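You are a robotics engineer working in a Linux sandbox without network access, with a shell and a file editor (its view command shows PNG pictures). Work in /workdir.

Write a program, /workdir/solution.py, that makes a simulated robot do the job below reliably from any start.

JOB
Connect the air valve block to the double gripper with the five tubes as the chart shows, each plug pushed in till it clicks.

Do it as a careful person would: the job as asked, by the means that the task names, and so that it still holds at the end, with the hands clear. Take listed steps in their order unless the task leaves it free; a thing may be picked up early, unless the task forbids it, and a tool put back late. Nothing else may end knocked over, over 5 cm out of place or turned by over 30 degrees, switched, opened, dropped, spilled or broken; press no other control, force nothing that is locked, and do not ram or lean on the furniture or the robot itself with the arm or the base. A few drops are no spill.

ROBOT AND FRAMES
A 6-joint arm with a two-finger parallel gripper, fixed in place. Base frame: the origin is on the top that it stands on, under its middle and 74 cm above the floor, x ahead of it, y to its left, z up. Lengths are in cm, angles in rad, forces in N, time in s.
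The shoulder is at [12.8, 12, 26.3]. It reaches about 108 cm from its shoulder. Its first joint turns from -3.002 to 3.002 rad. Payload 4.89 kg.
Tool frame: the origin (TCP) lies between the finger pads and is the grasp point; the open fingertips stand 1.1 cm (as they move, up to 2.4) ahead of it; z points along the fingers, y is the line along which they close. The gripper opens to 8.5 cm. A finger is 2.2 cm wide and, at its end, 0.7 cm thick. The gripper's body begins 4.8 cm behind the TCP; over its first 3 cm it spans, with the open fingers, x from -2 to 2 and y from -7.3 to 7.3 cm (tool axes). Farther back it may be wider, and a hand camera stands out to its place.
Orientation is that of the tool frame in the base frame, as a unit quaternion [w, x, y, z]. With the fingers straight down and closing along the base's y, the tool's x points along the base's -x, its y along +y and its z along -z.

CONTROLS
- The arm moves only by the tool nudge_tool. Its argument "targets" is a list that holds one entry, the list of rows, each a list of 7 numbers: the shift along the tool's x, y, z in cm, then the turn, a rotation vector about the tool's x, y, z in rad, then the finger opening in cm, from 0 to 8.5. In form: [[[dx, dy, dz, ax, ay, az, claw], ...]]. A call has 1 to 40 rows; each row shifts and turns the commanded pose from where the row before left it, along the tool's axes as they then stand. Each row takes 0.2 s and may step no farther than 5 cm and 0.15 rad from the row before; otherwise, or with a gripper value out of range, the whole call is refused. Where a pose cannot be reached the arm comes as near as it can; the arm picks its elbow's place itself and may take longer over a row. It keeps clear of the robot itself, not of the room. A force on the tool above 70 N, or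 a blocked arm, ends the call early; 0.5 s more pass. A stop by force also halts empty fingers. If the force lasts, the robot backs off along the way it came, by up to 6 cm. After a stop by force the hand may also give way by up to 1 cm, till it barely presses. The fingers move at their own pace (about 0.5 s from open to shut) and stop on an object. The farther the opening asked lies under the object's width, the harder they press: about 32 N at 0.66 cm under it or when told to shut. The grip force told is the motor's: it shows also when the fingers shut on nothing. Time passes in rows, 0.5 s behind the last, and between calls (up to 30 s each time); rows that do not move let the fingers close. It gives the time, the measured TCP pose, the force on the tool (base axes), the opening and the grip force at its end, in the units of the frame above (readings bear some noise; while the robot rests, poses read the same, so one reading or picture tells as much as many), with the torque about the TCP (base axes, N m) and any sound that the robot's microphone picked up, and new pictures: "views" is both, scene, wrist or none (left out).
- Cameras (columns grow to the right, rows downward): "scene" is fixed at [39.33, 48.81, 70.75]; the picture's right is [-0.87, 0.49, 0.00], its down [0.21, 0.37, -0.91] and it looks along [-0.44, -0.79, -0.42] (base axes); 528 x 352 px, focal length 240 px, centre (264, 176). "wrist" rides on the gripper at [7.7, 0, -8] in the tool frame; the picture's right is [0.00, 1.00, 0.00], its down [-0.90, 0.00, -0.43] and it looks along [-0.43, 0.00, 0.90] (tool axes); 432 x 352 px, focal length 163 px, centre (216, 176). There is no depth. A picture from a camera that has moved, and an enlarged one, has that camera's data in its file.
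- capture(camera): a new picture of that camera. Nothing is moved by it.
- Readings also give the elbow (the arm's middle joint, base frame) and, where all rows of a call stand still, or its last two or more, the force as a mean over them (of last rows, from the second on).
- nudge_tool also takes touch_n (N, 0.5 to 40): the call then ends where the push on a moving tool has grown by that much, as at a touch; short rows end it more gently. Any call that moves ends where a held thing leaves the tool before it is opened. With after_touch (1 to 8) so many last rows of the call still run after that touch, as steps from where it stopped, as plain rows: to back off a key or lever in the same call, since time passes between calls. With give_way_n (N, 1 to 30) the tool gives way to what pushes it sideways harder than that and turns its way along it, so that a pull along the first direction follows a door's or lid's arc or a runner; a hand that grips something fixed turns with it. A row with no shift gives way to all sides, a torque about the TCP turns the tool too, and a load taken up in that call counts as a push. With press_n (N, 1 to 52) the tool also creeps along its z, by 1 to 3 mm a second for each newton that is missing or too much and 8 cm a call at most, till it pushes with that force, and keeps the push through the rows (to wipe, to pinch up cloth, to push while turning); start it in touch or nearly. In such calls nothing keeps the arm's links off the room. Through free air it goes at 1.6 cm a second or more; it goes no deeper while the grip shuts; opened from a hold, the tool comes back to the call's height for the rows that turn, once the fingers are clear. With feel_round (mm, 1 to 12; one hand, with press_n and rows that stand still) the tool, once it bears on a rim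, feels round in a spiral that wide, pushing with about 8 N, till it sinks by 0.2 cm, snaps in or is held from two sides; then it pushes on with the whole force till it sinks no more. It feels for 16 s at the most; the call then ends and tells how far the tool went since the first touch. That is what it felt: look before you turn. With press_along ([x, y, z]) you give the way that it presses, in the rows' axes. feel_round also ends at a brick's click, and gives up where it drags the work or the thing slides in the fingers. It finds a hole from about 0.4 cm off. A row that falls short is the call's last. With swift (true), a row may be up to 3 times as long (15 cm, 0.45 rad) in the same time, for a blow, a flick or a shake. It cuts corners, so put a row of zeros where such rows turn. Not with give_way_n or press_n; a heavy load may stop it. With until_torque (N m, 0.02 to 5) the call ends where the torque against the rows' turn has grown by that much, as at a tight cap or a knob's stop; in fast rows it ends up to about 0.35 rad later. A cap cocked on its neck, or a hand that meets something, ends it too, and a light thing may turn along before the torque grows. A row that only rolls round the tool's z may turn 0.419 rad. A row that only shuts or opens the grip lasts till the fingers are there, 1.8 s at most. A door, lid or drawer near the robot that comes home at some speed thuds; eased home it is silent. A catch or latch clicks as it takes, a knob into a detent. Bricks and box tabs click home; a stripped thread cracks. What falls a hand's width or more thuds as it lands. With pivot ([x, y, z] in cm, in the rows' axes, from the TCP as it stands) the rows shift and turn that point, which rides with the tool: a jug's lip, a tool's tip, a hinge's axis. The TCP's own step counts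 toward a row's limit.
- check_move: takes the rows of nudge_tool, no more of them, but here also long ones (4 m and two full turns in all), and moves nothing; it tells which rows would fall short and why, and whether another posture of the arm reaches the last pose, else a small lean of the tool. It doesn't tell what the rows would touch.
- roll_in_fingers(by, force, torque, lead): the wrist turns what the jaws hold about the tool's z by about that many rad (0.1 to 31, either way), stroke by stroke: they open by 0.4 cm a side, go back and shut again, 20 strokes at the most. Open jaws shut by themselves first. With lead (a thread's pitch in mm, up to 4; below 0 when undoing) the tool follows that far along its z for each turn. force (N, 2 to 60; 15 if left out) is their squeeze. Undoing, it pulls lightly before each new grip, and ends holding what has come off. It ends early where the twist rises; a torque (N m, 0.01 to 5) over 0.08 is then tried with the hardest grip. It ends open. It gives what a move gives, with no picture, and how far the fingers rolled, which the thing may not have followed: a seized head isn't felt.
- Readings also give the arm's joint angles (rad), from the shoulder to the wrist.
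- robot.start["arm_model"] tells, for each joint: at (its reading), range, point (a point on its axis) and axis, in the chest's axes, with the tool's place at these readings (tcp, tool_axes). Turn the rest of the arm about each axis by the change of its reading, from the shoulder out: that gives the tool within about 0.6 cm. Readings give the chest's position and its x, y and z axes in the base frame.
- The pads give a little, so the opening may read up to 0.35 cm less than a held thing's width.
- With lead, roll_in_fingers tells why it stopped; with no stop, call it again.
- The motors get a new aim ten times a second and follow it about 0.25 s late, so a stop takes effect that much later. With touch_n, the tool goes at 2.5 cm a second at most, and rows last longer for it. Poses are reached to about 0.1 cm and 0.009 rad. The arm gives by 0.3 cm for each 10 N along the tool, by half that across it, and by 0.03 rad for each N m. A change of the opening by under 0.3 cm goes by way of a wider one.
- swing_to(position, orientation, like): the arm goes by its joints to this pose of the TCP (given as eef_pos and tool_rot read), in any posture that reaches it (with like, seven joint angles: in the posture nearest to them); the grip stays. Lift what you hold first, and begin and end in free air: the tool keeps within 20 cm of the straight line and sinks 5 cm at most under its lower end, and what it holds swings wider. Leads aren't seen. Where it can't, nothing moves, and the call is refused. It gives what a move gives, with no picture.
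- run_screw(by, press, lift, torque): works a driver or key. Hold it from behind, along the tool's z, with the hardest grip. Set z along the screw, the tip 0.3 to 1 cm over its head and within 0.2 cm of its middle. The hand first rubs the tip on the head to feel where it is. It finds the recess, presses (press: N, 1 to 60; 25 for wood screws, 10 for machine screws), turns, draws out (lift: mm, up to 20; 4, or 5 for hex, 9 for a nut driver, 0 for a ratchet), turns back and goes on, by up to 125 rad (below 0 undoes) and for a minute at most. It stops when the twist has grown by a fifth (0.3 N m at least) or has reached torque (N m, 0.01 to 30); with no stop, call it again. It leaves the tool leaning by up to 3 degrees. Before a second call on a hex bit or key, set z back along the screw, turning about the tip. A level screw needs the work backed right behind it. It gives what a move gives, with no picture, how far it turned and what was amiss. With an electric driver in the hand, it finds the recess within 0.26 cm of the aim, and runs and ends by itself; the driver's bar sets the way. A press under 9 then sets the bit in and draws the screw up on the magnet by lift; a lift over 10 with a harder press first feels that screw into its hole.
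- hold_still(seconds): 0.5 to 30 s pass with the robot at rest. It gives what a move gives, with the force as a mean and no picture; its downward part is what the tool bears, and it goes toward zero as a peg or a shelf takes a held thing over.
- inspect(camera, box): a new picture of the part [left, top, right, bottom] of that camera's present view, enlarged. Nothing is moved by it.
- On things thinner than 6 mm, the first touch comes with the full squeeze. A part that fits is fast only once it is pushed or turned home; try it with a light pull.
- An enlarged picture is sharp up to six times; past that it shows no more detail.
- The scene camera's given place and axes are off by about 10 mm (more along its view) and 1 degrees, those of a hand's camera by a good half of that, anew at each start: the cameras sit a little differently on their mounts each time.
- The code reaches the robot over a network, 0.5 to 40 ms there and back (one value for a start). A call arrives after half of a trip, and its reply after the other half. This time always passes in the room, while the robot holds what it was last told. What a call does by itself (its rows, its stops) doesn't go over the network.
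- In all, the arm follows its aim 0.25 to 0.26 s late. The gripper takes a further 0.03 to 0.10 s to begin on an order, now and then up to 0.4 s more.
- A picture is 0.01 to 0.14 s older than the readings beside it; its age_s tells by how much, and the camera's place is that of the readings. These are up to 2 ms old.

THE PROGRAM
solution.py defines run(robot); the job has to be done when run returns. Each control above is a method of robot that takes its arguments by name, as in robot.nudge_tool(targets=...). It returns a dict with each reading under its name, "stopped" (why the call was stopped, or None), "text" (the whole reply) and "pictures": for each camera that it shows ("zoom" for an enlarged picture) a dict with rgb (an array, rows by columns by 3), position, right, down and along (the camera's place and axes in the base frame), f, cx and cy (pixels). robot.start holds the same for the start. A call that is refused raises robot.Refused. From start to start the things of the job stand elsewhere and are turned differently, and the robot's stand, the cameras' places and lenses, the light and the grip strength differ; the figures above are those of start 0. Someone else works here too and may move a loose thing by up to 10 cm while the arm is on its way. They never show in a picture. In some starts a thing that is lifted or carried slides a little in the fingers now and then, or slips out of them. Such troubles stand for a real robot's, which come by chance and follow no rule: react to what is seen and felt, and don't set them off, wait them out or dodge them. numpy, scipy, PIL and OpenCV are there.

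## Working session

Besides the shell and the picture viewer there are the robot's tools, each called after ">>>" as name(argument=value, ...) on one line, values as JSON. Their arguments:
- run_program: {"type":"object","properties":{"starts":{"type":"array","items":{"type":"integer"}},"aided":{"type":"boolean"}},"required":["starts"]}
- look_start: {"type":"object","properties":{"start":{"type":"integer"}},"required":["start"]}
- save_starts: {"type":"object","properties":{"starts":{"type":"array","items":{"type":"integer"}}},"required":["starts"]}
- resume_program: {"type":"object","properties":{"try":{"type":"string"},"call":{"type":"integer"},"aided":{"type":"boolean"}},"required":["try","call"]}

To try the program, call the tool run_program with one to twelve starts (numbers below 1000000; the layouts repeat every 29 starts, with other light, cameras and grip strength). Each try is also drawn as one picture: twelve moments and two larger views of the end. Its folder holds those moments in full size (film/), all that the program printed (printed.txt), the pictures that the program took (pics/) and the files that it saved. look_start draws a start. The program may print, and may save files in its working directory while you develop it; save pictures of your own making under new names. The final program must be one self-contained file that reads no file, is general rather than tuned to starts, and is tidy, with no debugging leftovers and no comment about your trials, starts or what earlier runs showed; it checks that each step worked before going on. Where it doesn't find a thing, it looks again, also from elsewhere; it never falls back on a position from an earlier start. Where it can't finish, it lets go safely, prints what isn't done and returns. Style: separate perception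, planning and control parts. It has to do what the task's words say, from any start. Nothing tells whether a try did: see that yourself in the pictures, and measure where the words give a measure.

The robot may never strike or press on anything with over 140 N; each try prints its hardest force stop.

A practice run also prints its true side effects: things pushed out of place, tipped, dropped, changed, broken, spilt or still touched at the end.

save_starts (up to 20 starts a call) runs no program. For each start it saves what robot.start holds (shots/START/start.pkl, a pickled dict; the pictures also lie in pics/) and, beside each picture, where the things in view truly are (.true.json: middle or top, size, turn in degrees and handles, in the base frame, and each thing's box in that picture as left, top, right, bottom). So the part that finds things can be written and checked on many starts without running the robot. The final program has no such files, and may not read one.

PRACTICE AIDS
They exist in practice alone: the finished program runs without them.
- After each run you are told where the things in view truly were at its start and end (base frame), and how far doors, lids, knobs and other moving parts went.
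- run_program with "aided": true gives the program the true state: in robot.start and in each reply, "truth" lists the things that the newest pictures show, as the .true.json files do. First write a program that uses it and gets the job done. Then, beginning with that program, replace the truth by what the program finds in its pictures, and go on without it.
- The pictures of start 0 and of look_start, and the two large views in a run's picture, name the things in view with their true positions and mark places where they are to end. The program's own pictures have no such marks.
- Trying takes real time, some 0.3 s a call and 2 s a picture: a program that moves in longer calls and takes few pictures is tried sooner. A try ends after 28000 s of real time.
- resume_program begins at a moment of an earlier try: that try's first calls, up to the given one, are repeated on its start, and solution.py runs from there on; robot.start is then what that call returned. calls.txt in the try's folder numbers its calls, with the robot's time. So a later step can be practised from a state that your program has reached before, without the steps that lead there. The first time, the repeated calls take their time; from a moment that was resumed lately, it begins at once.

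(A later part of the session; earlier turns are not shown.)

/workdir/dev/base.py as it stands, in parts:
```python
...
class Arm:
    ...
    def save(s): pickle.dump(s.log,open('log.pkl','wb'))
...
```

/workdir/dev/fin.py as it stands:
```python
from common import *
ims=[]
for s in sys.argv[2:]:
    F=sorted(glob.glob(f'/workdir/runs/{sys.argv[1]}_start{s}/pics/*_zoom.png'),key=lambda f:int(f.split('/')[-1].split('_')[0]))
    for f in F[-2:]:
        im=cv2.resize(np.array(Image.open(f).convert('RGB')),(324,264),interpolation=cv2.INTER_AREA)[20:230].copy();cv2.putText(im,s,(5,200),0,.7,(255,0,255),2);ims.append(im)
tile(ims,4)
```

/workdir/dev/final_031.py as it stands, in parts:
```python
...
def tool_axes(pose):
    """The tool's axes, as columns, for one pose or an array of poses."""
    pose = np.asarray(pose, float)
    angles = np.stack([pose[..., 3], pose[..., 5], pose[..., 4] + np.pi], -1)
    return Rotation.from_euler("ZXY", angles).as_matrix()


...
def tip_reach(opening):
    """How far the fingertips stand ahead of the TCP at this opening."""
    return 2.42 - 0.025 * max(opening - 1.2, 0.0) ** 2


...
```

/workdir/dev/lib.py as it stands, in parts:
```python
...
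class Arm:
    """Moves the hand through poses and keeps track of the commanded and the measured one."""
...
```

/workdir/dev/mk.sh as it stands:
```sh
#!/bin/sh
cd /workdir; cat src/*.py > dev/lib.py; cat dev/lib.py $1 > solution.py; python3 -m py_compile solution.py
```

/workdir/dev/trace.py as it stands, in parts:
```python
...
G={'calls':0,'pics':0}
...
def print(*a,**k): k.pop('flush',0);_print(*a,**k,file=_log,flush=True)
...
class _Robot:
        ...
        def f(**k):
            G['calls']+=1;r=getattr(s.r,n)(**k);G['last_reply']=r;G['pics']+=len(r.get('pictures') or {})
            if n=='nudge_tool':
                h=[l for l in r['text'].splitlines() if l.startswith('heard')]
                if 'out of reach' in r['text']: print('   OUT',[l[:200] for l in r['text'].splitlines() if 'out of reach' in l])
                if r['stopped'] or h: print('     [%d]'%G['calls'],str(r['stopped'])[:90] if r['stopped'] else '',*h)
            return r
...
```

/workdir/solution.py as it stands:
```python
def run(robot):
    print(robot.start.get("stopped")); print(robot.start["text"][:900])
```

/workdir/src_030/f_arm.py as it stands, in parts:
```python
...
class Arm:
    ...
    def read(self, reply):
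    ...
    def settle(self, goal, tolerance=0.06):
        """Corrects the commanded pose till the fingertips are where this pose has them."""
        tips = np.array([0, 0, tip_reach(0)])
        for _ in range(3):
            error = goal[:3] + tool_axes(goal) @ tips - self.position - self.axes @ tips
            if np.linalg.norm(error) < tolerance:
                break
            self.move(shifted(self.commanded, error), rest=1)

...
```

>>> resume_program(try="032_start299", call=193)

```text
start 299: the program ran to its end; ended at 412 s after 0 calls; force stops 0; side effects: none; picture: runs/034_start299/film.png
truly, at the start (base frame, cm): blue air tube middle [47.8, -50.1, 0.4]; blue tube plug middle [44.1, -19.8, 0.7], turned -167.0 degrees; red air tube middle [45.4, -45.3, 0.3]; red tube plug middle [47.2, -14.7, 0.7], turned -1.0 degrees; green air tube middle [44.0, -38.0, 0.3]; green tube plug middle [45.8, -7.3, 0.7], turned -6.0 degrees; yellow air tube middle [31.2, -39.1, 0.3]; black air tube middle [36.5, -48.3, 0.3]; black tube plug middle [35.2, -17.5, 0.7], turned 3.0 degrees
truly, at the end (base frame, cm): blue air tube middle [47.0, -44.5, 0.4]; blue tube plug middle [48.3, -75.1, 0.7], turned -177.0 degrees; red air tube middle [45.9, -45.3, 0.3]; red tube plug middle [45.6, -75.9, 0.7], turned 178.0 degrees; green air tube middle [44.2, -38.0, 0.9]; yellow air tube middle [33.6, -38.9, 1.1]; black air tube middle [37.3, -45.7, 0.3]; black tube plug middle [37.8, -76.3, 0.7], turned -172.0 degrees
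None
clock: 412.4
eef_pos: [48.37, -73.94, 8.51]
tool_rot: [0.087, 0.697, 0.706, -0.089]
force: [-0.3, 0.3, -0.6]
torque: [-0.04, -0.01, 0.02]
grip_width: 1.7
grasp_force: 0.2
joint angles: [-1.182, 0.988, 0.0, 1.117, 2.339, 1.665, 0.365]
elbow: [19.93, -32.47, 49.58]
joints allow a turn about the tool's z of: [2.618, -3.316]
chest position: [0.0, -0.01, 26.31]
chest axes: [[1.0, 0.0, 0.0], [0.0, 1.0, 0.0], [0.0, 0.0, 1.0]]
```

```bash
cd /workdir; cp dev/final_031.py solution.py; ls runs/032_start299/pics | grep zoom.png | sed -n 33,38p
```

```text
179_zoom.png
181_zoom.png
210_zoom.png
212_zoom.png
214_zoom.png
218_zoom.png
```

```bash
cd /workdir; cat dev/trace.py > dev/trace2.py; cat >> dev/trace2.py <<'E'
_rd=Arm.read
def _read(s,reply):
    _rd(s,reply)
    if 'work' in G and (reply.get('stopped') or np.linalg.norm(s.force)>35):
        print('   DETAIL',G['calls'],[f.name for f in traceback.extract_stack()[-7:-1] if f.name not in('g','_move')],s.pose,s.force,reply.get('stopped'),flush=True)
Arm.read=_read
E
sh dev/mk.sh dev/trace2.py
```

```text
(no output)
```

>>> run_program(starts=[299,328,357])

```text
start 299: the program ran to its end; ended at 942 s after 477 calls; force stops 0; side effects: none; picture: runs/035_start299/film.png
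truly, at the start (base frame, cm): blue air tube middle [47.8, -50.1, 0.4]; blue tube plug middle [44.1, -19.8, 0.7], turned -167.0 degrees; red air tube middle [45.4, -45.3, 0.3]; red tube plug middle [47.2, -14.7, 0.7], turned -1.0 degrees; green air tube middle [44.0, -38.0, 0.3]; green tube plug middle [45.8, -7.3, 0.7], turned -6.0 degrees; yellow air tube middle [31.2, -39.1, 0.3]; black air tube middle [36.5, -48.3, 0.3]; black tube plug middle [35.2, -17.5, 0.7], turned 3.0 degrees
truly, at the end (base frame, cm): blue air tube middle [43.8, -49.6, 1.9]; blue tube plug middle [30.2, -33.2, 4.8], turned 88.0 degrees; red air tube middle [43.5, -46.0, 1.9]; red tube plug middle [30.2, -37.4, 4.8], turned -90.0 degrees; green air tube middle [42.8, -38.9, 1.7]; green tube plug middle [30.2, -20.6, 4.8], turned -68.0 degrees; yellow air tube middle [35.7, -40.2, 1.7]; yellow tube plug middle [30.2, -54.8, 4.8], turned -90.0 degrees; yellow tube plug middle [30.2, -29.0, 4.8], turned 89.0 degrees; black air tube middle [41.2, -43.3, 2.1]; black tube plug middle [30.2, -50.6, 4.8], turned -94.0 degrees; black tube plug middle [30.2, -24.8, 4.8], turned 90.0 degrees
END seated 10 steps 14 calls 477 pics 72 clock 942.0 real 897

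start 328: the program ran to its end; ended at 931 s after 453 calls; force stops 0; side effects: none; picture: runs/035_start328/film.png
truly, at the start (base frame, cm): blue air tube middle [47.9, -50.1, 0.4]; blue tube plug middle [47.5, -80.8, 0.7], turned -2.0 degrees; blue tube plug middle [44.2, -19.8, 0.7], turned -167.0 degrees; red air tube middle [45.5, -45.3, 0.3]; red tube plug middle [45.9, -75.8, 0.7], turned 178.0 degrees; red tube plug middle [47.3, -14.8, 0.7], turned -1.0 degrees; green air tube middle [44.1, -38.0, 0.3]; green tube plug middle [42.4, -68.7, 0.7], turned 177.0 degrees; green tube plug middle [45.9, -7.3, 0.7], turned -6.0 degrees; yellow air tube middle [31.3, -39.1, 0.3]; yellow tube plug middle [30.7, -8.4, 0.7], turned -179.0 degrees; black air tube middle [36.6, -48.3, 0.3]; black tube plug middle [38.0, -79.0, 0.7], turned 4.0 degrees; black tube plug middle [35.3, -17.5, 0.7], turned 3.0 degrees; air line chart middle [1.0, -62.0, 13.3], turned 80.0 degrees
truly, at the end (base frame, cm): blue air tube middle [43.9, -49.8, 1.9]; blue tube plug middle [30.3, -33.2, 4.8], turned 87.0 degrees; red air tube middle [43.7, -45.9, 1.9]; red tube plug middle [30.3, -37.4, 4.8], turned -53.0 degrees; green air tube middle [42.8, -40.0, 2.0]; green tube plug middle [30.3, -20.6, 4.8], turned 78.0 degrees; yellow air tube middle [35.9, -40.6, 1.8]; yellow tube plug middle [30.3, -54.8, 4.8], turned -97.0 degrees; yellow tube plug middle [30.3, -29.0, 4.8], turned 89.0 degrees; black air tube middle [39.6, -42.7, 2.0]; black tube plug middle [30.3, -50.6, 4.8], turned 102.0 degrees; black tube plug middle [30.3, -24.8, 4.8], turned 90.0 degrees
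END seated 10 steps 14 calls 453 pics 72 clock 930.5 real 895

start 357: the program ran to its end; ended at 1000 s after 510 calls; force stops 0; side effects: none; picture: runs/035_start357/film.png
truly, at the start (base frame, cm): blue air tube middle [47.8, -50.1, 0.4]; blue tube plug middle [47.4, -80.8, 0.7], turned -2.0 degrees; blue tube plug middle [44.1, -19.8, 0.7], turned -167.0 degrees; red air tube middle [45.4, -45.3, 0.3]; red tube plug middle [45.8, -75.8, 0.7], turned 178.0 degrees; red tube plug middle [47.2, -14.7, 0.7], turned -1.0 degrees; green air tube middle [44.0, -38.0, 0.3]; green tube plug middle [42.3, -68.7, 0.7], turned 177.0 degrees; green tube plug middle [45.8, -7.3, 0.7], turned -6.0 degrees; yellow air tube middle [31.2, -39.1, 0.3]; yellow tube plug middle [31.6, -69.8, 0.7], turned 1.0 degrees; yellow tube plug middle [30.6, -8.3, 0.7], turned -179.0 degrees; black air tube middle [36.5, -48.3, 0.3]; black tube plug middle [37.9, -79.0, 0.7], turned 4.0 degrees; black tube plug middle [35.2, -17.5, 0.7], turned 3.0 degrees
truly, at the end (base frame, cm): blue air tube middle [43.9, -49.8, 1.8]; blue tube plug middle [30.2, -67.4, 4.8], turned 92.0 degrees; blue tube plug middle [30.3, -33.2, 4.8], turned 85.0 degrees; red air tube middle [44.9, -49.8, 1.9]; red tube plug middle [30.2, -63.2, 4.8], turned -92.0 degrees; red tube plug middle [30.2, -37.4, 4.8], turned 80.0 degrees; green air tube middle [42.5, -38.9, 1.7]; green tube plug middle [30.2, -59.0, 4.8], turned -94.0 degrees; green tube plug middle [30.3, -20.6, 4.8], turned -61.0 degrees; yellow air tube middle [35.3, -40.2, 1.7]; yellow tube plug middle [30.2, -54.8, 4.8], turned -90.0 degrees; yellow tube plug middle [30.2, -29.0, 4.8], turned 89.0 degrees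; black air tube middle [39.3, -40.5, 2.0]; black tube plug middle [30.2, -50.6, 4.8], turned -98.0 degrees; black tube plug middle [30.3, -24.8, 4.8], turned 91.0 degrees
END seated 10 steps 15 calls 510 pics 76 clock 1000.1 real 925
```

```bash
cd /workdir; cp dev/final_031.py solution.py; python3 dev/brief.py 035_start299 | head -12; grep -h DETAIL runs/035_start*/trace.txt | cut -c1-260; for s in 299 328 357; do grep -h -A5 "grasp.* 1.7)" runs/035_start$s/trace.txt | cut -c1-200 | grep "grasp\|close_on\|Trying"; done; python3 - <<'E'
from PIL import Image
Image.open('/workdir/runs/032_start299/pics/218_zoom.png').convert('RGB').save('/workdir/dev/o.png')
E
```

```text
##### 035_start299
1 [32] yellow0 @[ 2.23 -25.41] -1.57 move G(-1 -0.50 -0.1 0.42 1.7) to[6, -28]
2 [52] black1 @[ 5.75 26.01] 1.57 move to[8, 29]
3 [81] blue1 @[14.72 23.73] 1.75 connect G(-1 0.38 -0.2 0.33 2.6) to[13, 28]
4 [107] green0 @[ 12.89 -24.17] -1.57 connect
5 [143] yellow0 @[ 5.65 -27.04] -1.57 connect G(-1 0.25 -0.1 0.42 2.6)
6 [176] blue0 @[ 18.34 -30.91] -1.57 connect G(-1 0.25 0.0 0.55 1.7) { [182] row 6: touch} {[ 48.01 -74.08 3.11 -1.55 -0.25 -0. ] [0.8 0.3 0.6] row 6: t} !met something.
7 [194] red0 @[ 16.06 -31.65] -1.57 connect G(-1 0.25 0.0 0.55 1.7) { [203] row 6: touch} {45.61 -74.75 3.17 -1.59 -0.25 0.01] [-0.5 -0.5 1.4] row 6: t}
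8 [231] black0 @[ 8.23 -31.75] -1.57 connect
9 [265] blue0 @[ 18.93 -30.91] -1.40 connect
10 [305] blue1 @[13.78 27.69] 1.92 connect G(1 0.62 0.0 0.55 1.7)
11 [341] black1 @[ 9.42 27.79] 1.57 connect G(1 0.62 0.1 0.42 2.6)
   DETAIL 182 ['connect', 'take', 'close_on', 'lower', 'move'] [ 48.01 -74.08   3.11  -1.55  -0.25  -0.  ] [0.8 0.3 0.6] stopped in row 6: the force on the tool changed by as much as was asked; the commanded pose now lies on the row's line, as far along as the
   DETAIL 203 ['connect', 'take', 'close_on', 'lower', 'move'] [ 45.61 -74.75   3.17  -1.59  -0.25   0.01] [-0.5 -0.5  1.4] stopped in row 6: the force on the tool changed by as much as was asked; the commanded pose now lies on the row's line, as far along as 
   DETAIL 380 ['connect', 'take', 'close_on', 'lower', 'move'] [ 47.39 -15.87   3.01  -1.56   0.62  -0.3 ] [-0.2 -0.7  1. ] stopped in row 6: the force on the tool changed by as much as was asked; the commanded pose now lies on the row's line, as far along as 
   DETAIL 421 ['connect', 'take', 'close_on', 'lower', 'move'] [ 31.62 -10.58   2.87  -1.68   0.62  -0.2 ] [-0.1 -1.   0.6] stopped in row 6: the force on the tool changed by as much as was asked; the commanded pose now lies on the row's line, as far along as 
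   DETAIL 185 ['connect', 'take', 'close_on', 'lower', 'move'] [ 45.69 -74.8    3.22  -1.6   -0.25   0.  ] [-1.1 -0.9  0. ] stopped in row 6: the force on the tool changed by as much as was asked; the commanded pose now lies on the row's line, as far along as 
   DETAIL 183 ['connect', 'take', 'close_on', 'lower', 'move'] [ 47.89 -73.97   3.06  -1.55  -0.25  -0.  ] [-0.5  0.4  0.9] stopped in row 6: the force on the tool changed by as much as was asked; the commanded pose now lies on the row's line, as far along as 
   grasp yellow0 @[  2.1  -25.41] -1.56 G(-1 -0.50 -0.1 0.42 1.7) [  2.33 -26.57   2.89  -1.56   0.5   -0.1 ]
[38 110s] close_on  -> None w 1.35 F [-0.15  0.09 -0.21]
   grasp black1 @[ 5.74 26.  ] 1.64 G(-1 -0.25 0.0 0.55 2.6) [ 5.7  26.6   2.74  1.64  0.25  0.  ]
[64 161s] close_on  -> None w 1.37 F [0.15 0.19 0.19]
   grasp blue0 @[ 18.42 -30.92] -1.55 G(-1 0.25 0.0 0.55 1.7) [ 18.41 -30.18   2.74  -1.55  -0.25   0.  ]
   DETAIL 182 ['connect', 'take', 'close_on', 'lower', 'move'] [ 48.01 -74.08   3.11  -1.55  -0.25  -0.  ] [0.8 0.3 0.6] stopped in row 6: the force on the tool changed by as much as was asked; the co
Trying again: the fingers have met something on the way down.
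   grasp red0 @[ 16.01 -31.53] -1.59 G(-1 0.25 0.0 0.55 1.7) [ 16.02 -30.79   2.74  -1.59  -0.25   0.  ]
   DETAIL 203 ['connect', 'take', 'close_on', 'lower', 'move'] [ 45.61 -74.75   3.17  -1.59  -0.25   0.01] [-0.5 -0.5  1.4] stopped in row 6: the force on the tool changed by as much as was asked; the
[207 439s] close_on  -> None w 1.35 F [-1.16  0.89  5.12]
   grasp blue1 @[13.71 27.65] 2.04 G(1 0.62 0.0 0.55 1.7) [14.32 26.44  2.73 -1.11  0.62  0.  ]
[317 647s] close_on  -> None w 1.33 F [-0.26 -0.37  1.36]
   grasp yellow0 @[  2.07 -25.43] -1.56 G(-1 -0.50 -0.1 0.42 1.7) [  2.3  -26.59   2.89  -1.56   0.5   -0.1 ]
[40 113s] close_on  -> None w 1.35 F [-0.08 -0.14 -0.46]
   grasp black1 @[ 5.83 25.98] 1.61 G(-1 -0.25 0.0 0.55 2.6) [ 5.8  26.58  2.74  1.61  0.25  0.  ]
[64 164s] close_on  -> None w 1.35 F [ 0.11 -0.42 -0.36]
   grasp blue0 @[ 18.31 -30.64] -1.55 G(-1 0.25 0.0 0.55 1.7) [ 18.29 -29.9    2.74  -1.55  -0.25   0.  ]
Trying again: the fingers have met something on the way down.
   grasp red0 @[ 16.01 -31.52] -1.60 G(-1 0.25 0.0 0.55 1.7) [ 16.04 -30.78   2.74  -1.6   -0.25   0.  ]
   DETAIL 185 ['connect', 'take', 'close_on', 'lower', 'move'] [ 45.69 -74.8    3.22  -1.6   -0.25   0.  ] [-1.1 -0.9  0. ] stopped in row 6: the force on the tool changed by as much as was asked; the
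[189 426s] close_on  -> None w 1.36 F [-1.04  1.06  5.06]
   grasp blue1 @[13.53 27.73] 2.01 G(1 0.62 0.0 0.55 1.7) [14.11 26.51  2.73 -1.13  0.62  0.  ]
[292 630s] close_on  -> None w 1.36 F [ 0.13  0.06 -0.07]
   grasp red1 @[17.27 29.26] 1.52 G(1 0.62 0.0 0.55 1.7) [17.21 27.91  2.73 -1.62  0.62  0.  ]
[324 693s] close_on  -> None w 1.39 F [0.02 0.08 0.32]
   grasp yellow0 @[  2.1  -25.45] -1.56 G(-1 -0.50 -0.1 0.42 1.7) [  2.33 -26.61   2.89  -1.56   0.5   -0.1 ]
[39 112s] close_on  -> None w 1.33 F [0.16 0.01 0.06]
   grasp black1 @[ 5.81 25.95] 1.61 G(-1 -0.25 0.0 0.55 2.6) [ 5.79 26.55  2.74  1.61  0.25  0.  ]
[68 167s] close_on  -> None w 1.35 F [-0.26  0.26 -0.4 ]
   grasp blue0 @[ 18.39 -30.7 ] -1.55 G(-1 0.25 0.0 0.55 1.7) [ 18.37 -29.95   2.74  -1.55  -0.25   0.  ]
   DETAIL 183 ['connect', 'take', 'close_on', 'lower', 'move'] [ 47.89 -73.97   3.06  -1.55  -0.25  -0.  ] [-0.5  0.4  0.9] stopped in row 6: the force on the tool changed by as much as was asked; the
Trying again: the fingers have met something on the way down.
   grasp red0 @[ 15.95 -31.47] -1.61 G(-1 0.25 0.0 0.55 1.7) [ 15.98 -30.72   2.74  -1.61  -0.25   0.  ]
Trying again: the fingers have met something on the way down.
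   grasp black0 @[  8.23 -31.75] -1.56 G(-1 0.25 0.0 0.55 2.6) [  8.21 -31.01   2.74  -1.56  -0.25   0.  ]
[218 470s] close_on  -> None w 1.36 F [-0.   -0.07  0.07]
```

View /workdir/dev/o.png

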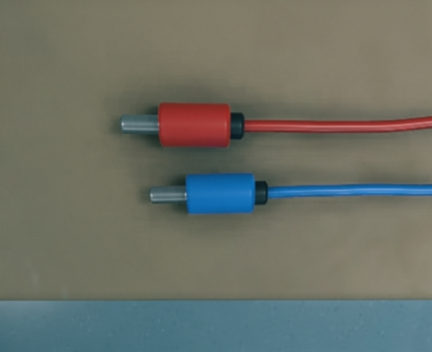

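```bash
cd /workdir; cat > solution.py <<'E'
def run(robot):
    print(robot.start.get("stopped"), *robot.start["text"].splitlines()[:7], sep=" | ")
E
```

```text
(no output)
```

>>> resume_program(try="032_start299", call=216)

```text
start 299: the program ran to its end; ended at 451 s after 0 calls; force stops 0; side effects: al red a is still touched; al blue a is still touched; picture: runs/036_start299/film.png
truly, at the start (base frame, cm): blue air tube middle [47.8, -50.1, 0.4]; blue tube plug middle [44.1, -19.8, 0.7], turned -167.0 degrees; red air tube middle [45.4, -45.3, 0.3]; red tube plug middle [47.2, -14.7, 0.7], turned -1.0 degrees; green air tube middle [44.0, -38.0, 0.3]; green tube plug middle [45.8, -7.3, 0.7], turned -6.0 degrees; yellow air tube middle [31.2, -39.1, 0.3]; black air tube middle [36.5, -48.3, 0.3]; black tube plug middle [35.2, -17.5, 0.7], turned 3.0 degrees
truly, at the end (base frame, cm): blue air tube middle [47.0, -44.5, 0.4]; blue tube plug middle [48.4, -75.1, 0.7], turned -177.0 degrees; red air tube middle [45.9, -45.3, 0.3]; red tube plug middle [46.0, -76.0, 0.7], turned -178.0 degrees; green air tube middle [44.2, -38.0, 0.9]; yellow air tube middle [33.6, -38.9, 1.1]; black air tube middle [37.3, -45.7, 0.3]; black tube plug middle [37.8, -76.3, 0.7], turned -2.0 degrees
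None | clock: 451.2 | eef_pos: [46.14, -74.75, 3.14] | tool_rot: [0.087, 0.713, 0.691, -0.086] | force: [-3.0, 0.8, 12.1] | torque: [-0.01, -0.21, 0.03] | grip_width: 1.66 | grasp_force: 0.2
```

>>> resume_program(try="032_start299", call=478)

```text
start 299: the program ran to its end; ended at 938 s after 0 calls; force stops 0; side effects: none; picture: runs/037_start299/film.png
truly, at the start (base frame, cm): blue air tube middle [47.8, -50.1, 0.4]; blue tube plug middle [44.1, -19.8, 0.7], turned -167.0 degrees; red air tube middle [45.4, -45.3, 0.3]; red tube plug middle [47.2, -14.7, 0.7], turned -1.0 degrees; green air tube middle [44.0, -38.0, 0.3]; green tube plug middle [45.8, -7.3, 0.7], turned -6.0 degrees; yellow air tube middle [31.2, -39.1, 0.3]; black air tube middle [36.5, -48.3, 0.3]; black tube plug middle [35.2, -17.5, 0.7], turned 3.0 degrees
truly, at the end (base frame, cm): blue air tube middle [47.2, -44.5, 0.4]; blue tube plug middle [42.0, -14.8, 0.7], turned 27.0 degrees; red air tube middle [43.3, -44.4, 0.6]; red tube plug middle [46.6, -14.6, 0.7], turned 178.0 degrees; green air tube middle [44.5, -37.9, 1.1]; green tube plug middle [45.9, -8.2, 0.7], turned -4.0 degrees; yellow air tube middle [33.6, -38.9, 1.1]; yellow tube plug middle [31.9, -9.6, 0.7], turned 3.0 degrees
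None | clock: 938.2 | eef_pos: [40.3, -16.55, 4.15] | tool_rot: [-0.288, 0.681, 0.658, 0.141] | force: [-0.3, 0.3, -0.4] | mean force: [-0.24, -0.11, 0.15] | torque: [-0.02, -0.04, -0.02] | grip_width: 0.01
```

```bash
cd /workdir; cp dev/final_031.py solution.py; cat runs/03[0-5]_start*/trace.txt | grep "close_on" | sed 's/.*F \[//; s/\]//' | awk '{f=$3; if (f>4) print f}' | sort -n | tr '\n' ' '; cat runs/02[89]_start*/trace.txt | grep "close_on" | sed 's/.*F \[//; s/\]//' | awk '{f=$3; if (f>4) print f}' | sort -n | tr '\n' ' '; cat runs/02[89]_start*/trace.txt runs/03[0-5]_start*/trace.txt | grep -c close_on
```

```text
['connect', ['connect', ['connect', ['connect', ['connect', ['connect', 4.48 4.56 4.78 5.06 5.12 17.85 23.6 4.11 4.28 4.36 4.37 4.94 4.96 5.13 5.38 5.61 5.99 6.1 6.46 7.93 8.5 8.88 13.48 13.93 566
```

```bash
cd /workdir; python3 - <<'E'
p='src/f_arm.py';s=open(p).read()
old='''        """Corrects the commanded pose till the fingertips are where this pose has them."""
        tips = np.array([0, 0, tip_reach(0)])
        for _ in range(3):
            error = goal[:3] + tool_axes(goal) @ tips - self.position - self.axes @ tips
            if np.linalg.norm(error) < tolerance:
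                break
'''
new='''        """Corrects the commanded pose till the fingertips are where this pose has them, or bear on something."""
        tips, free = np.array([0, 0, tip_reach(0)]), self.force
        for _ in range(3):
            error = goal[:3] + tool_axes(goal) @ tips - self.position - self.axes @ tips
            if np.linalg.norm(error) < tolerance or np.linalg.norm(self.force - free) > 10:
                break
'''
assert s.count(old)==1;open(p,'w').write(s.replace(old,new))
E
sh dev/mk.sh; diff solution.py dev/final_031.py; cp solution.py dev/final_038.py; awk 'length>130' solution.py
```

```text
1208,1209c1208,1209
<         """Corrects the commanded pose till the fingertips are where this pose has them, or bear on something."""
<         tips, free = np.array([0, 0, tip_reach(0)]), self.force
---
>         """Corrects the commanded pose till the fingertips are where this pose has them."""
>         tips = np.array([0, 0, tip_reach(0)])
1212c1212
<             if np.linalg.norm(error) < tolerance or np.linalg.norm(self.force - free) > 10:
---
>             if np.linalg.norm(error) < tolerance:
```

>>> run_program(starts=[415,444,428,423,409,406,407,419,425,431,433,416])

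```text
start 415: the program ran to its end; ended at 882 s after 432 calls; force stops 0; side effects: none; picture: runs/038_start415/film.png
truly, at the start (base frame, cm): blue air tube middle [47.9, -50.1, 0.4]; blue tube plug middle [47.5, -80.8, 0.7], turned -2.0 degrees; blue tube plug middle [44.2, -19.8, 0.7], turned -167.0 degrees; red air tube middle [45.5, -45.3, 0.3]; red tube plug middle [45.9, -75.8, 0.7], turned 178.0 degrees; red tube plug middle [47.3, -14.8, 0.7], turned -1.0 degrees; green air tube middle [44.1, -38.0, 0.3]; green tube plug middle [42.4, -68.7, 0.7], turned 177.0 degrees; green tube plug middle [45.9, -7.3, 0.7], turned -6.0 degrees; yellow air tube middle [31.3, -39.1, 0.3]; yellow tube plug middle [31.7, -69.8, 0.7], turned 1.0 degrees; yellow tube plug middle [30.7, -8.4, 0.7], turned -179.0 degrees; black air tube middle [36.6, -48.3, 0.3]; black tube plug middle [38.0, -79.0, 0.7], turned 4.0 degrees; black tube plug middle [35.3, -17.5, 0.7], turned 3.0 degrees
truly, at the end (base frame, cm): blue air tube middle [43.3, -47.8, 1.9]; blue tube plug middle [30.3, -67.4, 4.8], turned 94.0 degrees; blue tube plug middle [30.3, -33.2, 4.8], turned 85.0 degrees; red air tube middle [44.9, -48.2, 1.8]; red tube plug middle [30.3, -63.2, 4.8], turned 94.0 degrees; red tube plug middle [30.3, -37.4, 4.8], turned 83.0 degrees; green air tube middle [42.5, -38.5, 1.7]; green tube plug middle [30.3, -59.0, 4.8], turned 97.0 degrees; green tube plug middle [30.3, -20.6, 4.8], turned 71.0 degrees; yellow air tube middle [36.0, -40.3, 1.6]; yellow tube plug middle [30.3, -54.8, 4.8], turned -92.0 degrees; yellow tube plug middle [30.3, -29.0, 4.8], turned 89.0 degrees; black air tube middle [40.7, -43.8, 2.2]; black tube plug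 middle [30.3, -50.6, 4.8], turned 87.0 degrees; black tube plug middle [30.3, -24.8, 4.8], turned 90.0 degrees
All five tubes are connected.

start 444: the program ran to its end; ended at 1010 s after 519 calls; force stops 0; side effects: none; picture: runs/038_start444/film.png
truly, at the start (base frame, cm): blue air tube middle [47.9, -50.1, 0.4]; blue tube plug middle [47.5, -80.8, 0.7], turned -2.0 degrees; red air tube middle [45.5, -45.3, 0.3]; red tube plug middle [45.9, -75.8, 0.7], turned 178.0 degrees; green air tube middle [44.1, -38.0, 0.3]; green tube plug middle [42.4, -68.7, 0.7], turned 177.0 degrees; yellow air tube middle [31.3, -39.1, 0.3]; yellow tube plug middle [31.7, -69.8, 0.7], turned 1.0 degrees; yellow tube plug middle [30.7, -8.4, 0.7], turned -179.0 degrees; black air tube middle [36.6, -48.3, 0.3]; black tube plug middle [38.0, -79.0, 0.7], turned 4.0 degrees; air line chart middle [1.0, -62.0, 13.3], turned 80.0 degrees
truly, at the end (base frame, cm): blue air tube middle [43.9, -49.9, 1.8]; blue tube plug middle [30.3, -33.2, 4.8], turned 90.0 degrees; red air tube middle [45.0, -49.9, 1.8]; red tube plug middle [30.3, -63.2, 4.8], turned 152.0 degrees; red tube plug middle [30.3, -37.4, 4.8], turned 82.0 degrees; green air tube middle [42.5, -39.1, 1.6]; green tube plug middle [30.3, -59.0, 4.8], turned -135.0 degrees; green tube plug middle [30.3, -20.6, 4.8], turned 1.0 degrees; yellow air tube middle [35.2, -40.1, 1.7]; yellow tube plug middle [30.3, -54.8, 4.8], turned -103.0 degrees; yellow tube plug middle [30.3, -29.0, 4.8], turned 89.0 degrees; black air tube middle [38.3, -40.6, 1.9]; black tube plug middle [30.3, -50.6, 4.8], turned 98.0 degrees; black tube plug middle [30.3, -24.8, 4.8], turned 91.0 degrees
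Trying again: the fingers have met something on the way down.
Trying again: the fingers have met something on the way down.
All five tubes are connected.

start 428: the program ran to its end; ended at 1053 s after 520 calls; force stops 0; side effects: none; picture: runs/038_start428/film.png
truly, at the start (base frame, cm): blue air tube middle [43.0, -41.6, 0.3]; blue tube plug middle [43.7, -72.4, 0.7], turned 1.0 degrees; blue tube plug middle [42.3, -10.9, 0.7], turned -179.0 degrees; red air tube middle [29.0, -29.4, 0.4]; red tube plug middle [31.8, -58.5, 0.7], turned 167.0 degrees; red tube plug middle [29.7, 0.5, 0.7], turned 1.0 degrees; green air tube middle [37.2, -48.8, 0.3]; green tube plug middle [37.1, -18.0, 0.7], turned 0.0 degrees; yellow air tube middle [32.3, -39.9, 0.3]; yellow tube plug middle [30.6, -9.2, 0.7], turned 4.0 degrees; black air tube middle [27.4, -50.0, 0.3]; black tube plug middle [25.4, -19.3, 0.7], turned 179.0 degrees
truly, at the end (base frame, cm): blue air tube middle [37.9, -47.0, 2.0]; blue tube plug middle [25.3, -33.2, 4.8], turned -45.0 degrees; red air tube middle [36.5, -48.5, 1.7]; red tube plug middle [25.3, -37.4, 4.8], turned -89.0 degrees; green air tube middle [37.1, -42.0, 1.8]; green tube plug middle [25.3, -20.6, 4.8], turned -88.0 degrees; yellow air tube middle [38.6, -38.4, 1.8]; yellow tube plug middle [25.3, -54.8, 4.8], turned 104.0 degrees; yellow tube plug middle [25.3, -29.0, 4.8], turned 90.0 degrees; black air tube middle [35.1, -43.9, 2.2]; black tube plug middle [25.3, -50.6, 4.8], turned 61.0 degrees; black tube plug middle [25.3, -24.8, 4.8], turned -29.0 degrees
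Trying again: the fingers have met something on the way down.
All five tubes are connected.

start 423: the program ran to its end; ended at 1174 s after 619 calls; force stops 0; side effects: none; picture: runs/038_start423/film.png
truly, at the start (base frame, cm): blue air tube middle [48.7, -35.3, 0.3]; blue tube plug middle [48.5, -66.0, 0.7], turned 0.0 degrees; blue tube plug middle [48.9, -4.5, 0.7], turned 179.0 degrees; red air tube middle [44.9, -39.1, 0.3]; red tube plug middle [45.4, -69.8, 0.7], turned 0.0 degrees; red tube plug middle [44.4, -8.3, 0.7], turned 1.0 degrees; green air tube middle [34.1, -53.4, 0.3]; green tube plug middle [31.3, -83.9, 0.7], turned -3.0 degrees; green tube plug middle [33.6, -22.8, 0.7], turned -176.0 degrees; yellow air tube middle [37.0, -34.7, 0.5]; yellow tube plug middle [30.3, -63.1, 0.7], turned 5.0 degrees; yellow tube plug middle [39.7, -7.4, 0.7], turned -150.0 degrees; black air tube middle [39.2, -47.5, 0.3]; black tube plug middle [42.5, -78.0, 0.7], turned 6.0 degrees; black tube plug middle [35.5, -17.0, 0.7], turned -175.0 degrees; air line chart middle [3.4, -67.2, 13.3], turned 84.0 degrees
truly, at the end (base frame, cm): blue air tube middle [43.4, -47.9, 2.0]; blue tube plug middle [30.3, -67.4, 4.8], turned -95.0 degrees; blue tube plug middle [30.3, -33.2, 4.8], turned -1.0 degrees; red air tube middle [43.5, -45.8, 2.0]; red tube plug middle [30.3, -63.2, 4.8], turned 101.0 degrees; red tube plug middle [30.3, -37.4, 4.8], turned -89.0 degrees; green air tube middle [42.2, -41.5, 1.9]; green tube plug middle [30.3, -59.0, 4.8], turned 91.0 degrees; green tube plug middle [30.3, -20.6, 4.8], turned 86.0 degrees; yellow air tube middle [44.1, -39.2, 1.9]; yellow tube plug middle [30.3, -54.8, 4.8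], turned -94.0 degrees; yellow tube plug middle [30.3, -29.0, 4.8], turned -87.0 degrees; black air tube middle [42.3, -40.4, 1.9]; black tube plug middle [30.3, -50.6, 4.8], turned -99.0 degrees; black tube plug middle [30.3, -24.8, 4.8], turned 89.0 degrees
All five tubes are connected.

start 409: the program ran to its end; ended at 969 s after 492 calls; force stops 0; side effects: none; picture: runs/038_start409/film.png
truly, at the start (base frame, cm): blue air tube middle [43.3, -40.4, 0.3]; blue tube plug middle [44.0, -71.2, 0.7], turned 1.0 degrees; blue tube plug middle [42.7, -9.7, 0.7], turned -179.0 degrees; red air tube middle [40.5, -33.3, 0.3]; red tube plug middle [40.9, -64.0, 0.7], turned 1.0 degrees; red tube plug middle [40.1, -2.6, 0.7], turned -180.0 degrees; green air tube middle [35.6, -43.9, 0.3]; green tube plug middle [37.2, -13.2, 0.7], turned -3.0 degrees; yellow air tube middle [29.7, -21.6, 0.3]; yellow tube plug middle [32.2, -52.3, 0.7], turned 5.0 degrees; yellow tube plug middle [26.8, 9.0, 0.7], turned -175.0 degrees; black air tube middle [25.6, -36.7, 0.3]; black tube plug middle [24.4, -5.9, 0.7], turned 2.0 degrees
truly, at the end (base frame, cm): blue air tube middle [37.5, -42.0, 2.1]; blue tube plug middle [25.3, -28.2, 4.8], turned -81.0 degrees; red air tube middle [36.9, -39.1, 2.0]; red tube plug middle [25.3, -32.4, 4.8], turned 82.0 degrees; green air tube middle [38.0, -35.1, 1.8]; green tube plug middle [25.3, -54.0, 4.8], turned 92.0 degrees; green tube plug middle [25.3, -15.6, 4.8], turned -87.0 degrees; yellow air tube middle [37.5, -32.0, 1.8]; yellow tube plug middle [25.3, -49.8, 4.8], turned -91.0 degrees; yellow tube plug middle [25.3, -24.0, 4.8], turned 83.0 degrees; black air tube middle [32.8,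 -34.6, 1.9]; black tube plug middle [25.3, -45.6, 4.8], turned 99.0 degrees; black tube plug middle [25.3, -19.8, 4.8], turned 90.0 degrees
All five tubes are connected.

start 406: the program ran to its end; ended at 914 s after 480 calls; force stops 0; side effects: none; picture: runs/038_start406/film.png
truly, at the start (base frame, cm): blue air tube middle [49.4, -44.3, 0.3]; blue tube plug middle [49.0, -75.1, 0.7], turned -1.0 degrees; blue tube plug middle [49.7, -13.6, 0.7], turned 179.0 degrees; red air tube middle [44.2, -39.7, 0.3]; red tube plug middle [45.3, -70.5, 0.7], turned 3.0 degrees; red tube plug middle [43.2, -9.0, 0.7], turned -178.0 degrees; green air tube middle [34.9, -49.5, 0.3]; green tube plug middle [28.5, -79.3, 0.7], turned -7.0 degrees; green tube plug middle [39.9, -19.5, 0.7], turned 174.0 degrees; yellow air tube middle [35.9, -37.9, 0.3]; yellow tube plug middle [31.2, -67.9, 0.7], turned 152.0 degrees; yellow tube plug middle [35.4, -7.6, 0.7], turned 0.0 degrees; black air tube middle [32.2, -46.4, 0.4]; black tube plug middle [34.0, -76.8, 0.7], turned -171.0 degrees; black tube plug middle [33.6, -15.8, 0.7], turned 1.0 degrees; air line chart middle [-5.0, -61.8, 13.3], turned 85.0 degrees
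truly, at the end (base frame, cm): blue air tube middle [43.3, -48.1, 1.9]; blue tube plug middle [30.3, -67.4, 4.8], turned -109.0 degrees; blue tube plug middle [30.3, -33.2, 4.8], turned 91.0 degrees; red air tube middle [42.9, -44.8, 2.0]; red tube plug middle [30.3, -63.2, 4.8], turned -90.0 degrees; red tube plug middle [30.3, -37.4, 4.8], turned -48.0 degrees; green air tube middle [41.1, -41.8, 1.5]; green tube plug middle [30.3, -59.0, 4.8], turned -90.0 degrees; green tube plug middle [30.3, -20.6, 4.8], turned -89.0 degrees; yellow air tube middle [40.1, -38.3, 1.8]; yellow tube plug middle [30.3, -54.8, 4.8], turned -90.0 degrees; yellow tube plug middle [30.3, -29.0, 4.8], turned 91.0 degrees; black air tube middle [43.0, -38.0, 1.9]; black tube plug middle [30.3, -50.6, 4.8], turned -91.0 degrees; black tube plug middle [30.3, -24.8, 4.8], turned 91.0 degrees
All five tubes are connected.

start 407: the program ran to its end; ended at 809 s after 437 calls; force stops 0; side effects: none; picture: runs/038_start407/film.png
truly, at the start (base frame, cm): blue air tube middle [42.0, -52.3, 0.4]; blue tube plug middle [42.4, -83.0, 0.7], turned 178.0 degrees; blue tube plug middle [36.9, -22.4, 0.7], turned 25.0 degrees; red air tube middle [40.8, -44.6, 0.3]; red tube plug middle [39.3, -75.1, 0.7], turned 174.0 degrees; red tube plug middle [43.8, -14.1, 0.7], turned 2.0 degrees; green air tube middle [33.4, -43.3, 0.3]; green tube plug middle [27.7, -72.8, 0.7], turned 0.0 degrees; green tube plug middle [39.3, -13.7, 0.7], turned 175.0 degrees; yellow air tube middle [32.4, -37.1, 0.3]; yellow tube plug middle [28.9, -67.3, 0.7], turned 162.0 degrees; yellow tube plug middle [34.8, -6.6, 0.7], turned -2.0 degrees; black air tube middle [35.0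, -50.7, 0.4]; black tube plug middle [30.9, -80.6, 0.7], turned -6.0 degrees; black tube plug middle [35.1, -21.0, 0.7], turned -170.0 degrees
truly, at the end (base frame, cm): blue air tube middle [38.4, -53.5, 1.9]; blue tube plug middle [25.3, -38.2, 4.8], turned 79.0 degrees; red air tube middle [39.3, -52.5, 1.8]; red tube plug middle [25.3, -42.4, 4.8], turned 80.0 degrees; green air tube middle [37.5, -45.0, 1.8]; green tube plug middle [25.3, -64.0, 4.8], turned -91.0 degrees; green tube plug middle [25.3, -25.6, 4.8], turned -87.0 degrees; yellow air tube middle [37.6, -43.0, 1.9]; yellow tube plug middle [25.3, -59.8, 4.8], turned -91.0 degrees; yellow tube plug middle [25.3, -34.0, 4.8], turned 99.0 degrees; black air tube middle [38.7, -46.0, 1.9]; black tube plug middle [25.3, -55.6, 4.8], turned 90.0 degrees; black tube plug middle [25.3, -29.8, 4.8], turned 74.0 degrees
All five tubes are connected.

start 419: the program ran to its end; ended at 986 s after 485 calls; force stops 0; side effects: none; picture: runs/038_start419/film.png
truly, at the start (base frame, cm): blue air tube middle [57.2, -20.8, 0.4]; blue tube plug middle [81.4, -39.5, 0.7], turned 52.0 degrees; blue tube plug middle [33.7, -2.0, 0.7], turned -152.0 degrees; red air tube middle [47.4, -9.8, 0.3]; red tube plug middle [65.8, -34.4, 0.7], turned -144.0 degrees; red tube plug middle [29.2, 15.0, 0.7], turned 34.0 degrees; green air tube middle [56.6, -12.2, 0.3]; green tube plug middle [78.6, -33.7, 0.7], turned 46.0 degrees; green tube plug middle [36.3, 10.7, 0.7], turned -148.0 degrees; yellow air tube middle [35.8, -5.6, 0.3]; yellow tube plug middle [58.1, -26.7, 0.7], turned 46.0 degrees; yellow tube plug middle [13.5, 15.6, 0.7], turned -134.0 degrees; black air tube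 middle [48.7, -3.8, 0.4]; black tube plug middle [65.6, -28.8, 0.7], turned 40.0 degrees; black tube plug middle [30.8, 20.4, 0.7], turned -132.0 degrees
truly, at the end (base frame, cm): blue air tube middle [56.9, -10.7, 1.7]; blue tube plug middle [62.0, -33.3, 4.8], turned 136.0 degrees; blue tube plug middle [37.8, -9.1, 4.8], turned -43.0 degrees; red air tube middle [55.0, -9.6, 1.9]; red tube plug middle [59.0, -30.4, 4.8], turned -46.0 degrees; red tube plug middle [40.8, -12.1, 4.8], turned -42.0 degrees; green air tube middle [52.3, -6.2, 1.7]; green tube plug middle [56.0, -27.4, 4.8], turned 138.0 degrees; green tube plug middle [28.9, -0.2, 4.8], turned 126.0 degrees; yellow air tube middle [52.8, -5.7, 1.8]; yellow tube plug middle [53.1, -24.4, 4.8], turned 140.0 degrees; yellow tube plug middle [34.9, -6.1, 4.8], turned 131.0 degrees; black air tube middle [53.3, -5.9, 2.0]; black tube plug middle [50.1, -21.5, 4.8], turned -48.0 degrees; black tube plug middle [31.9, -3.2, 4.8], turned -45.0 degrees
All five tubes are connected.

start 425: the program ran to its end; ended at 940 s after 481 calls; force stops 0; side effects: none; picture: runs/038_start425/film.png
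truly, at the start (base frame, cm): blue air tube middle [46.0, -43.1, 0.4]; blue tube plug middle [45.6, -13.1, 0.7], turned -17.0 degrees; red air tube middle [46.7, -32.8, 0.3]; red tube plug middle [44.4, -63.2, 0.7], turned 5.0 degrees; red tube plug middle [49.2, -2.4, 0.7], turned 175.0 degrees; green air tube middle [40.1, -43.7, 0.3]; green tube plug middle [40.5, -13.1, 0.7], turned 178.0 degrees; yellow air tube middle [36.1, -30.3, 0.3]; yellow tube plug middle [30.3, -60.3, 0.7], turned -17.0 degrees; yellow tube plug middle [36.8, 0.3, 0.7], turned -177.0 degrees; black air tube middle [35.3, -45.5, 0.3]; black tube plug middle [35.6, -14.8, 0.7], turned -1.0 degrees
truly, at the end (base frame, cm): blue air tube middle [42.5, -42.2, 2.0]; blue tube plug middle [30.2, -28.2, 4.8], turned 91.0 degrees; red air tube middle [43.2, -40.7, 1.9]; red tube plug middle [30.2, -32.4, 4.8], turned 74.0 degrees; green air tube middle [42.1, -36.3, 1.6]; green tube plug middle [30.3, -54.0, 4.8], turned 103.0 degrees; green tube plug middle [30.2, -15.6, 4.8], turned -88.0 degrees; yellow air tube middle [42.0, -33.7, 1.9]; yellow tube plug middle [30.2, -49.8, 4.8], turned -103.0 degrees; yellow tube plug middle [30.2, -24.0, 4.8], turned 89.0 degrees; black air tube middle [42.7, -35.3, 1.9]; black tube plug middle [30.2, -45.6, 4.8], turned 125.0 degrees; black tube plug middle [30.2, -19.8, 4.8], turned -86.0 degrees
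All five tubes are connected.

start 431: the program ran to its end; ended at 795 s after 387 calls; force stops 0; side effects: none; picture: runs/038_start431/film.png
truly, at the start (base frame, cm): blue air tube middle [48.0, -53.6, 0.3]; blue tube plug middle [48.7, -84.3, 0.7], turned 2.0 degrees; blue tube plug middle [46.9, -23.0, 0.7], turned 177.0 degrees; red air tube middle [46.7, -47.3, 0.4]; red tube plug middle [44.9, -77.3, 0.7], turned -4.0 degrees; red tube plug middle [49.5, -17.3, 0.7], turned -173.0 degrees; green air tube middle [41.9, -40.3, 0.3]; green tube plug middle [41.6, -71.0, 0.7], turned 1.0 degrees; green tube plug middle [42.1, -9.5, 0.7], turned 0.0 degrees; yellow air tube middle [32.9, -34.4, 0.5]; yellow tube plug middle [37.4, -64.8, 0.7], turned 8.0 degrees; yellow tube plug middle [28.0, -4.2, 0.7], turned -169.0 degrees; black air tube middle [32.3, -44.0, 0.3]; black tube plug middle [34.8, -74.7, 0.7], turned 3.0 degrees; black tube plug middle [31.7, -13.4, 0.7], turned 166.0 degrees
truly, at the end (base frame, cm): blue air tube middle [43.8, -54.4, 1.8]; blue tube plug middle [30.3, -38.2, 4.8], turned 27.0 degrees; red air tube middle [45.1, -55.0, 1.9]; red tube plug middle [30.3, -42.4, 4.8], turned 88.0 degrees; green air tube middle [42.4, -43.3, 1.8]; green tube plug middle [30.3, -64.0, 4.8], turned -122.0 degrees; green tube plug middle [30.3, -25.6, 4.8], turned -74.0 degrees; yellow air tube middle [40.3, -40.3, 2.3]; yellow tube plug middle [30.3, -59.8, 4.8], turned -90.0 degrees; yellow tube plug middle [30.3, -34.0, 4.8], turned -90.0 degrees; black air tube middle [36.1, -43.2, 1.7]; black tube plug middle [30.3, -55.6, 4.8], turned -99.0 degrees; black tube plug middle [30.3, -29.8, 4.8], turned 90.0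 degrees
All five tubes are connected.

start 433: the program ran to its end; ended at 819 s after 458 calls; force stops 0; side effects: none; picture: runs/038_start433/film.png
truly, at the start (base frame, cm): blue air tube middle [46.2, -51.8, 0.4]; blue tube plug middle [44.5, -82.3, 0.7], turned -178.0 degrees; blue tube plug middle [46.5, -21.3, 0.7], turned -1.0 degrees; red air tube middle [41.2, -36.5, 0.3]; red tube plug middle [43.0, -67.1, 0.7], turned -178.0 degrees; red tube plug middle [41.3, -5.9, 0.7], turned 3.0 degrees; green air tube middle [35.1, -53.5, 0.3]; green tube plug middle [30.1, -83.8, 0.7], turned -9.0 degrees; green tube plug middle [39.8, -23.2, 0.7], turned 171.0 degrees; yellow air tube middle [33.8, -34.6, 0.3]; yellow tube plug middle [37.8, -64.9, 0.7], turned -174.0 degrees; yellow tube plug middle [31.7, -4.1, 0.7], turned 5.0 degrees; black air tube middle [43.2, -42.7, 0.3]; black tube plug middle [48.9, -72.6, 0.7], turned 21.0 degrees; black tube plug middle [37.0, -13.0, 0.7], turned -155.0 degrees
truly, at the end (base frame, cm): blue air tube middle [43.9, -50.4, 1.9]; blue tube plug middle [30.3, -33.2, 4.8], turned 85.0 degrees; red air tube middle [42.6, -45.8, 1.9]; red tube plug middle [30.3, -37.4, 4.8], turned -63.0 degrees; green air tube middle [43.0, -40.3, 1.9]; green tube plug middle [30.3, -20.6, 4.8], turned 84.0 degrees; yellow air tube middle [42.6, -38.4, 2.0]; yellow tube plug middle [30.3, -54.8, 4.8], turned 92.0 degrees; yellow tube plug middle [30.3, -29.0, 4.8], turned 89.0 degrees; black air tube middle [44.7, -40.4, 2.0]; black tube plug middle [30.3, -50.6, 4.8], turned 115.0 degrees; black tube plug middle [30.3, -24.8, 4.8], turned 95.0 degrees
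All five tubes are connected.

start 416: the program ran to its end; ended at 891 s after 451 calls; force stops 0; side effects: none; picture: runs/038_start416/film.png
truly, at the start (base frame, cm): blue air tube middle [48.4, -52.9, 0.4]; blue tube plug middle [50.2, -83.5, 0.7], turned -174.0 degrees; blue tube plug middle [46.6, -22.3, 0.7], turned 15.0 degrees; red air tube middle [45.1, -43.4, 0.4]; red tube plug middle [42.6, -73.8, 0.7], turned 165.0 degrees; red tube plug middle [48.0, -13.0, 0.7], turned 4.0 degrees; green air tube middle [42.9, -51.1, 0.3]; green tube plug middle [42.4, -20.3, 0.7], turned 1.0 degrees; yellow air tube middle [39.0, -41.5, 0.3]; yellow tube plug middle [38.4, -72.2, 0.7], turned -1.0 degrees; yellow tube plug middle [39.3, -10.7, 0.7], turned 179.0 degrees; black air tube middle [31.8, -46.1, 0.3]; black tube plug middle [29.5, -15.4, 0.7], turned 4.0 degrees
truly, at the end (base frame, cm): blue air tube middle [42.7, -53.1, 2.0]; blue tube plug middle [30.2, -38.2, 4.8], turned -97.0 degrees; red air tube middle [41.4, -48.8, 2.1]; red tube plug middle [30.2, -42.4, 4.8], turned 90.0 degrees; green air tube middle [42.4, -46.4, 1.7]; green tube plug middle [30.2, -64.0, 4.8], turned 93.0 degrees; green tube plug middle [30.2, -25.6, 4.8], turned -83.0 degrees; yellow air tube middle [44.1, -46.5, 1.7]; yellow tube plug middle [30.2, -59.8, 4.8], turned -92.0 degrees; yellow tube plug middle [30.2, -34.0, 4.8], turned 88.0 degrees; black air tube middle [39.8, -41.5, 2.1]; black tube plug middle [30.2, -55.6, 4.8], turned -91.0 degrees; black tube plug middle [30.2, -29.8, 4.8], turned 89.0 degrees
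All five tubes are connected.
```

```bash
cd /workdir; cmp solution.py dev/final_038.py && cmp solution.py runs/038_start415/solution.py && echo same; python3 dev/fin.py 038 415 444 428 423 409 406 407 419 425 431 433 416
```

```text
same
```

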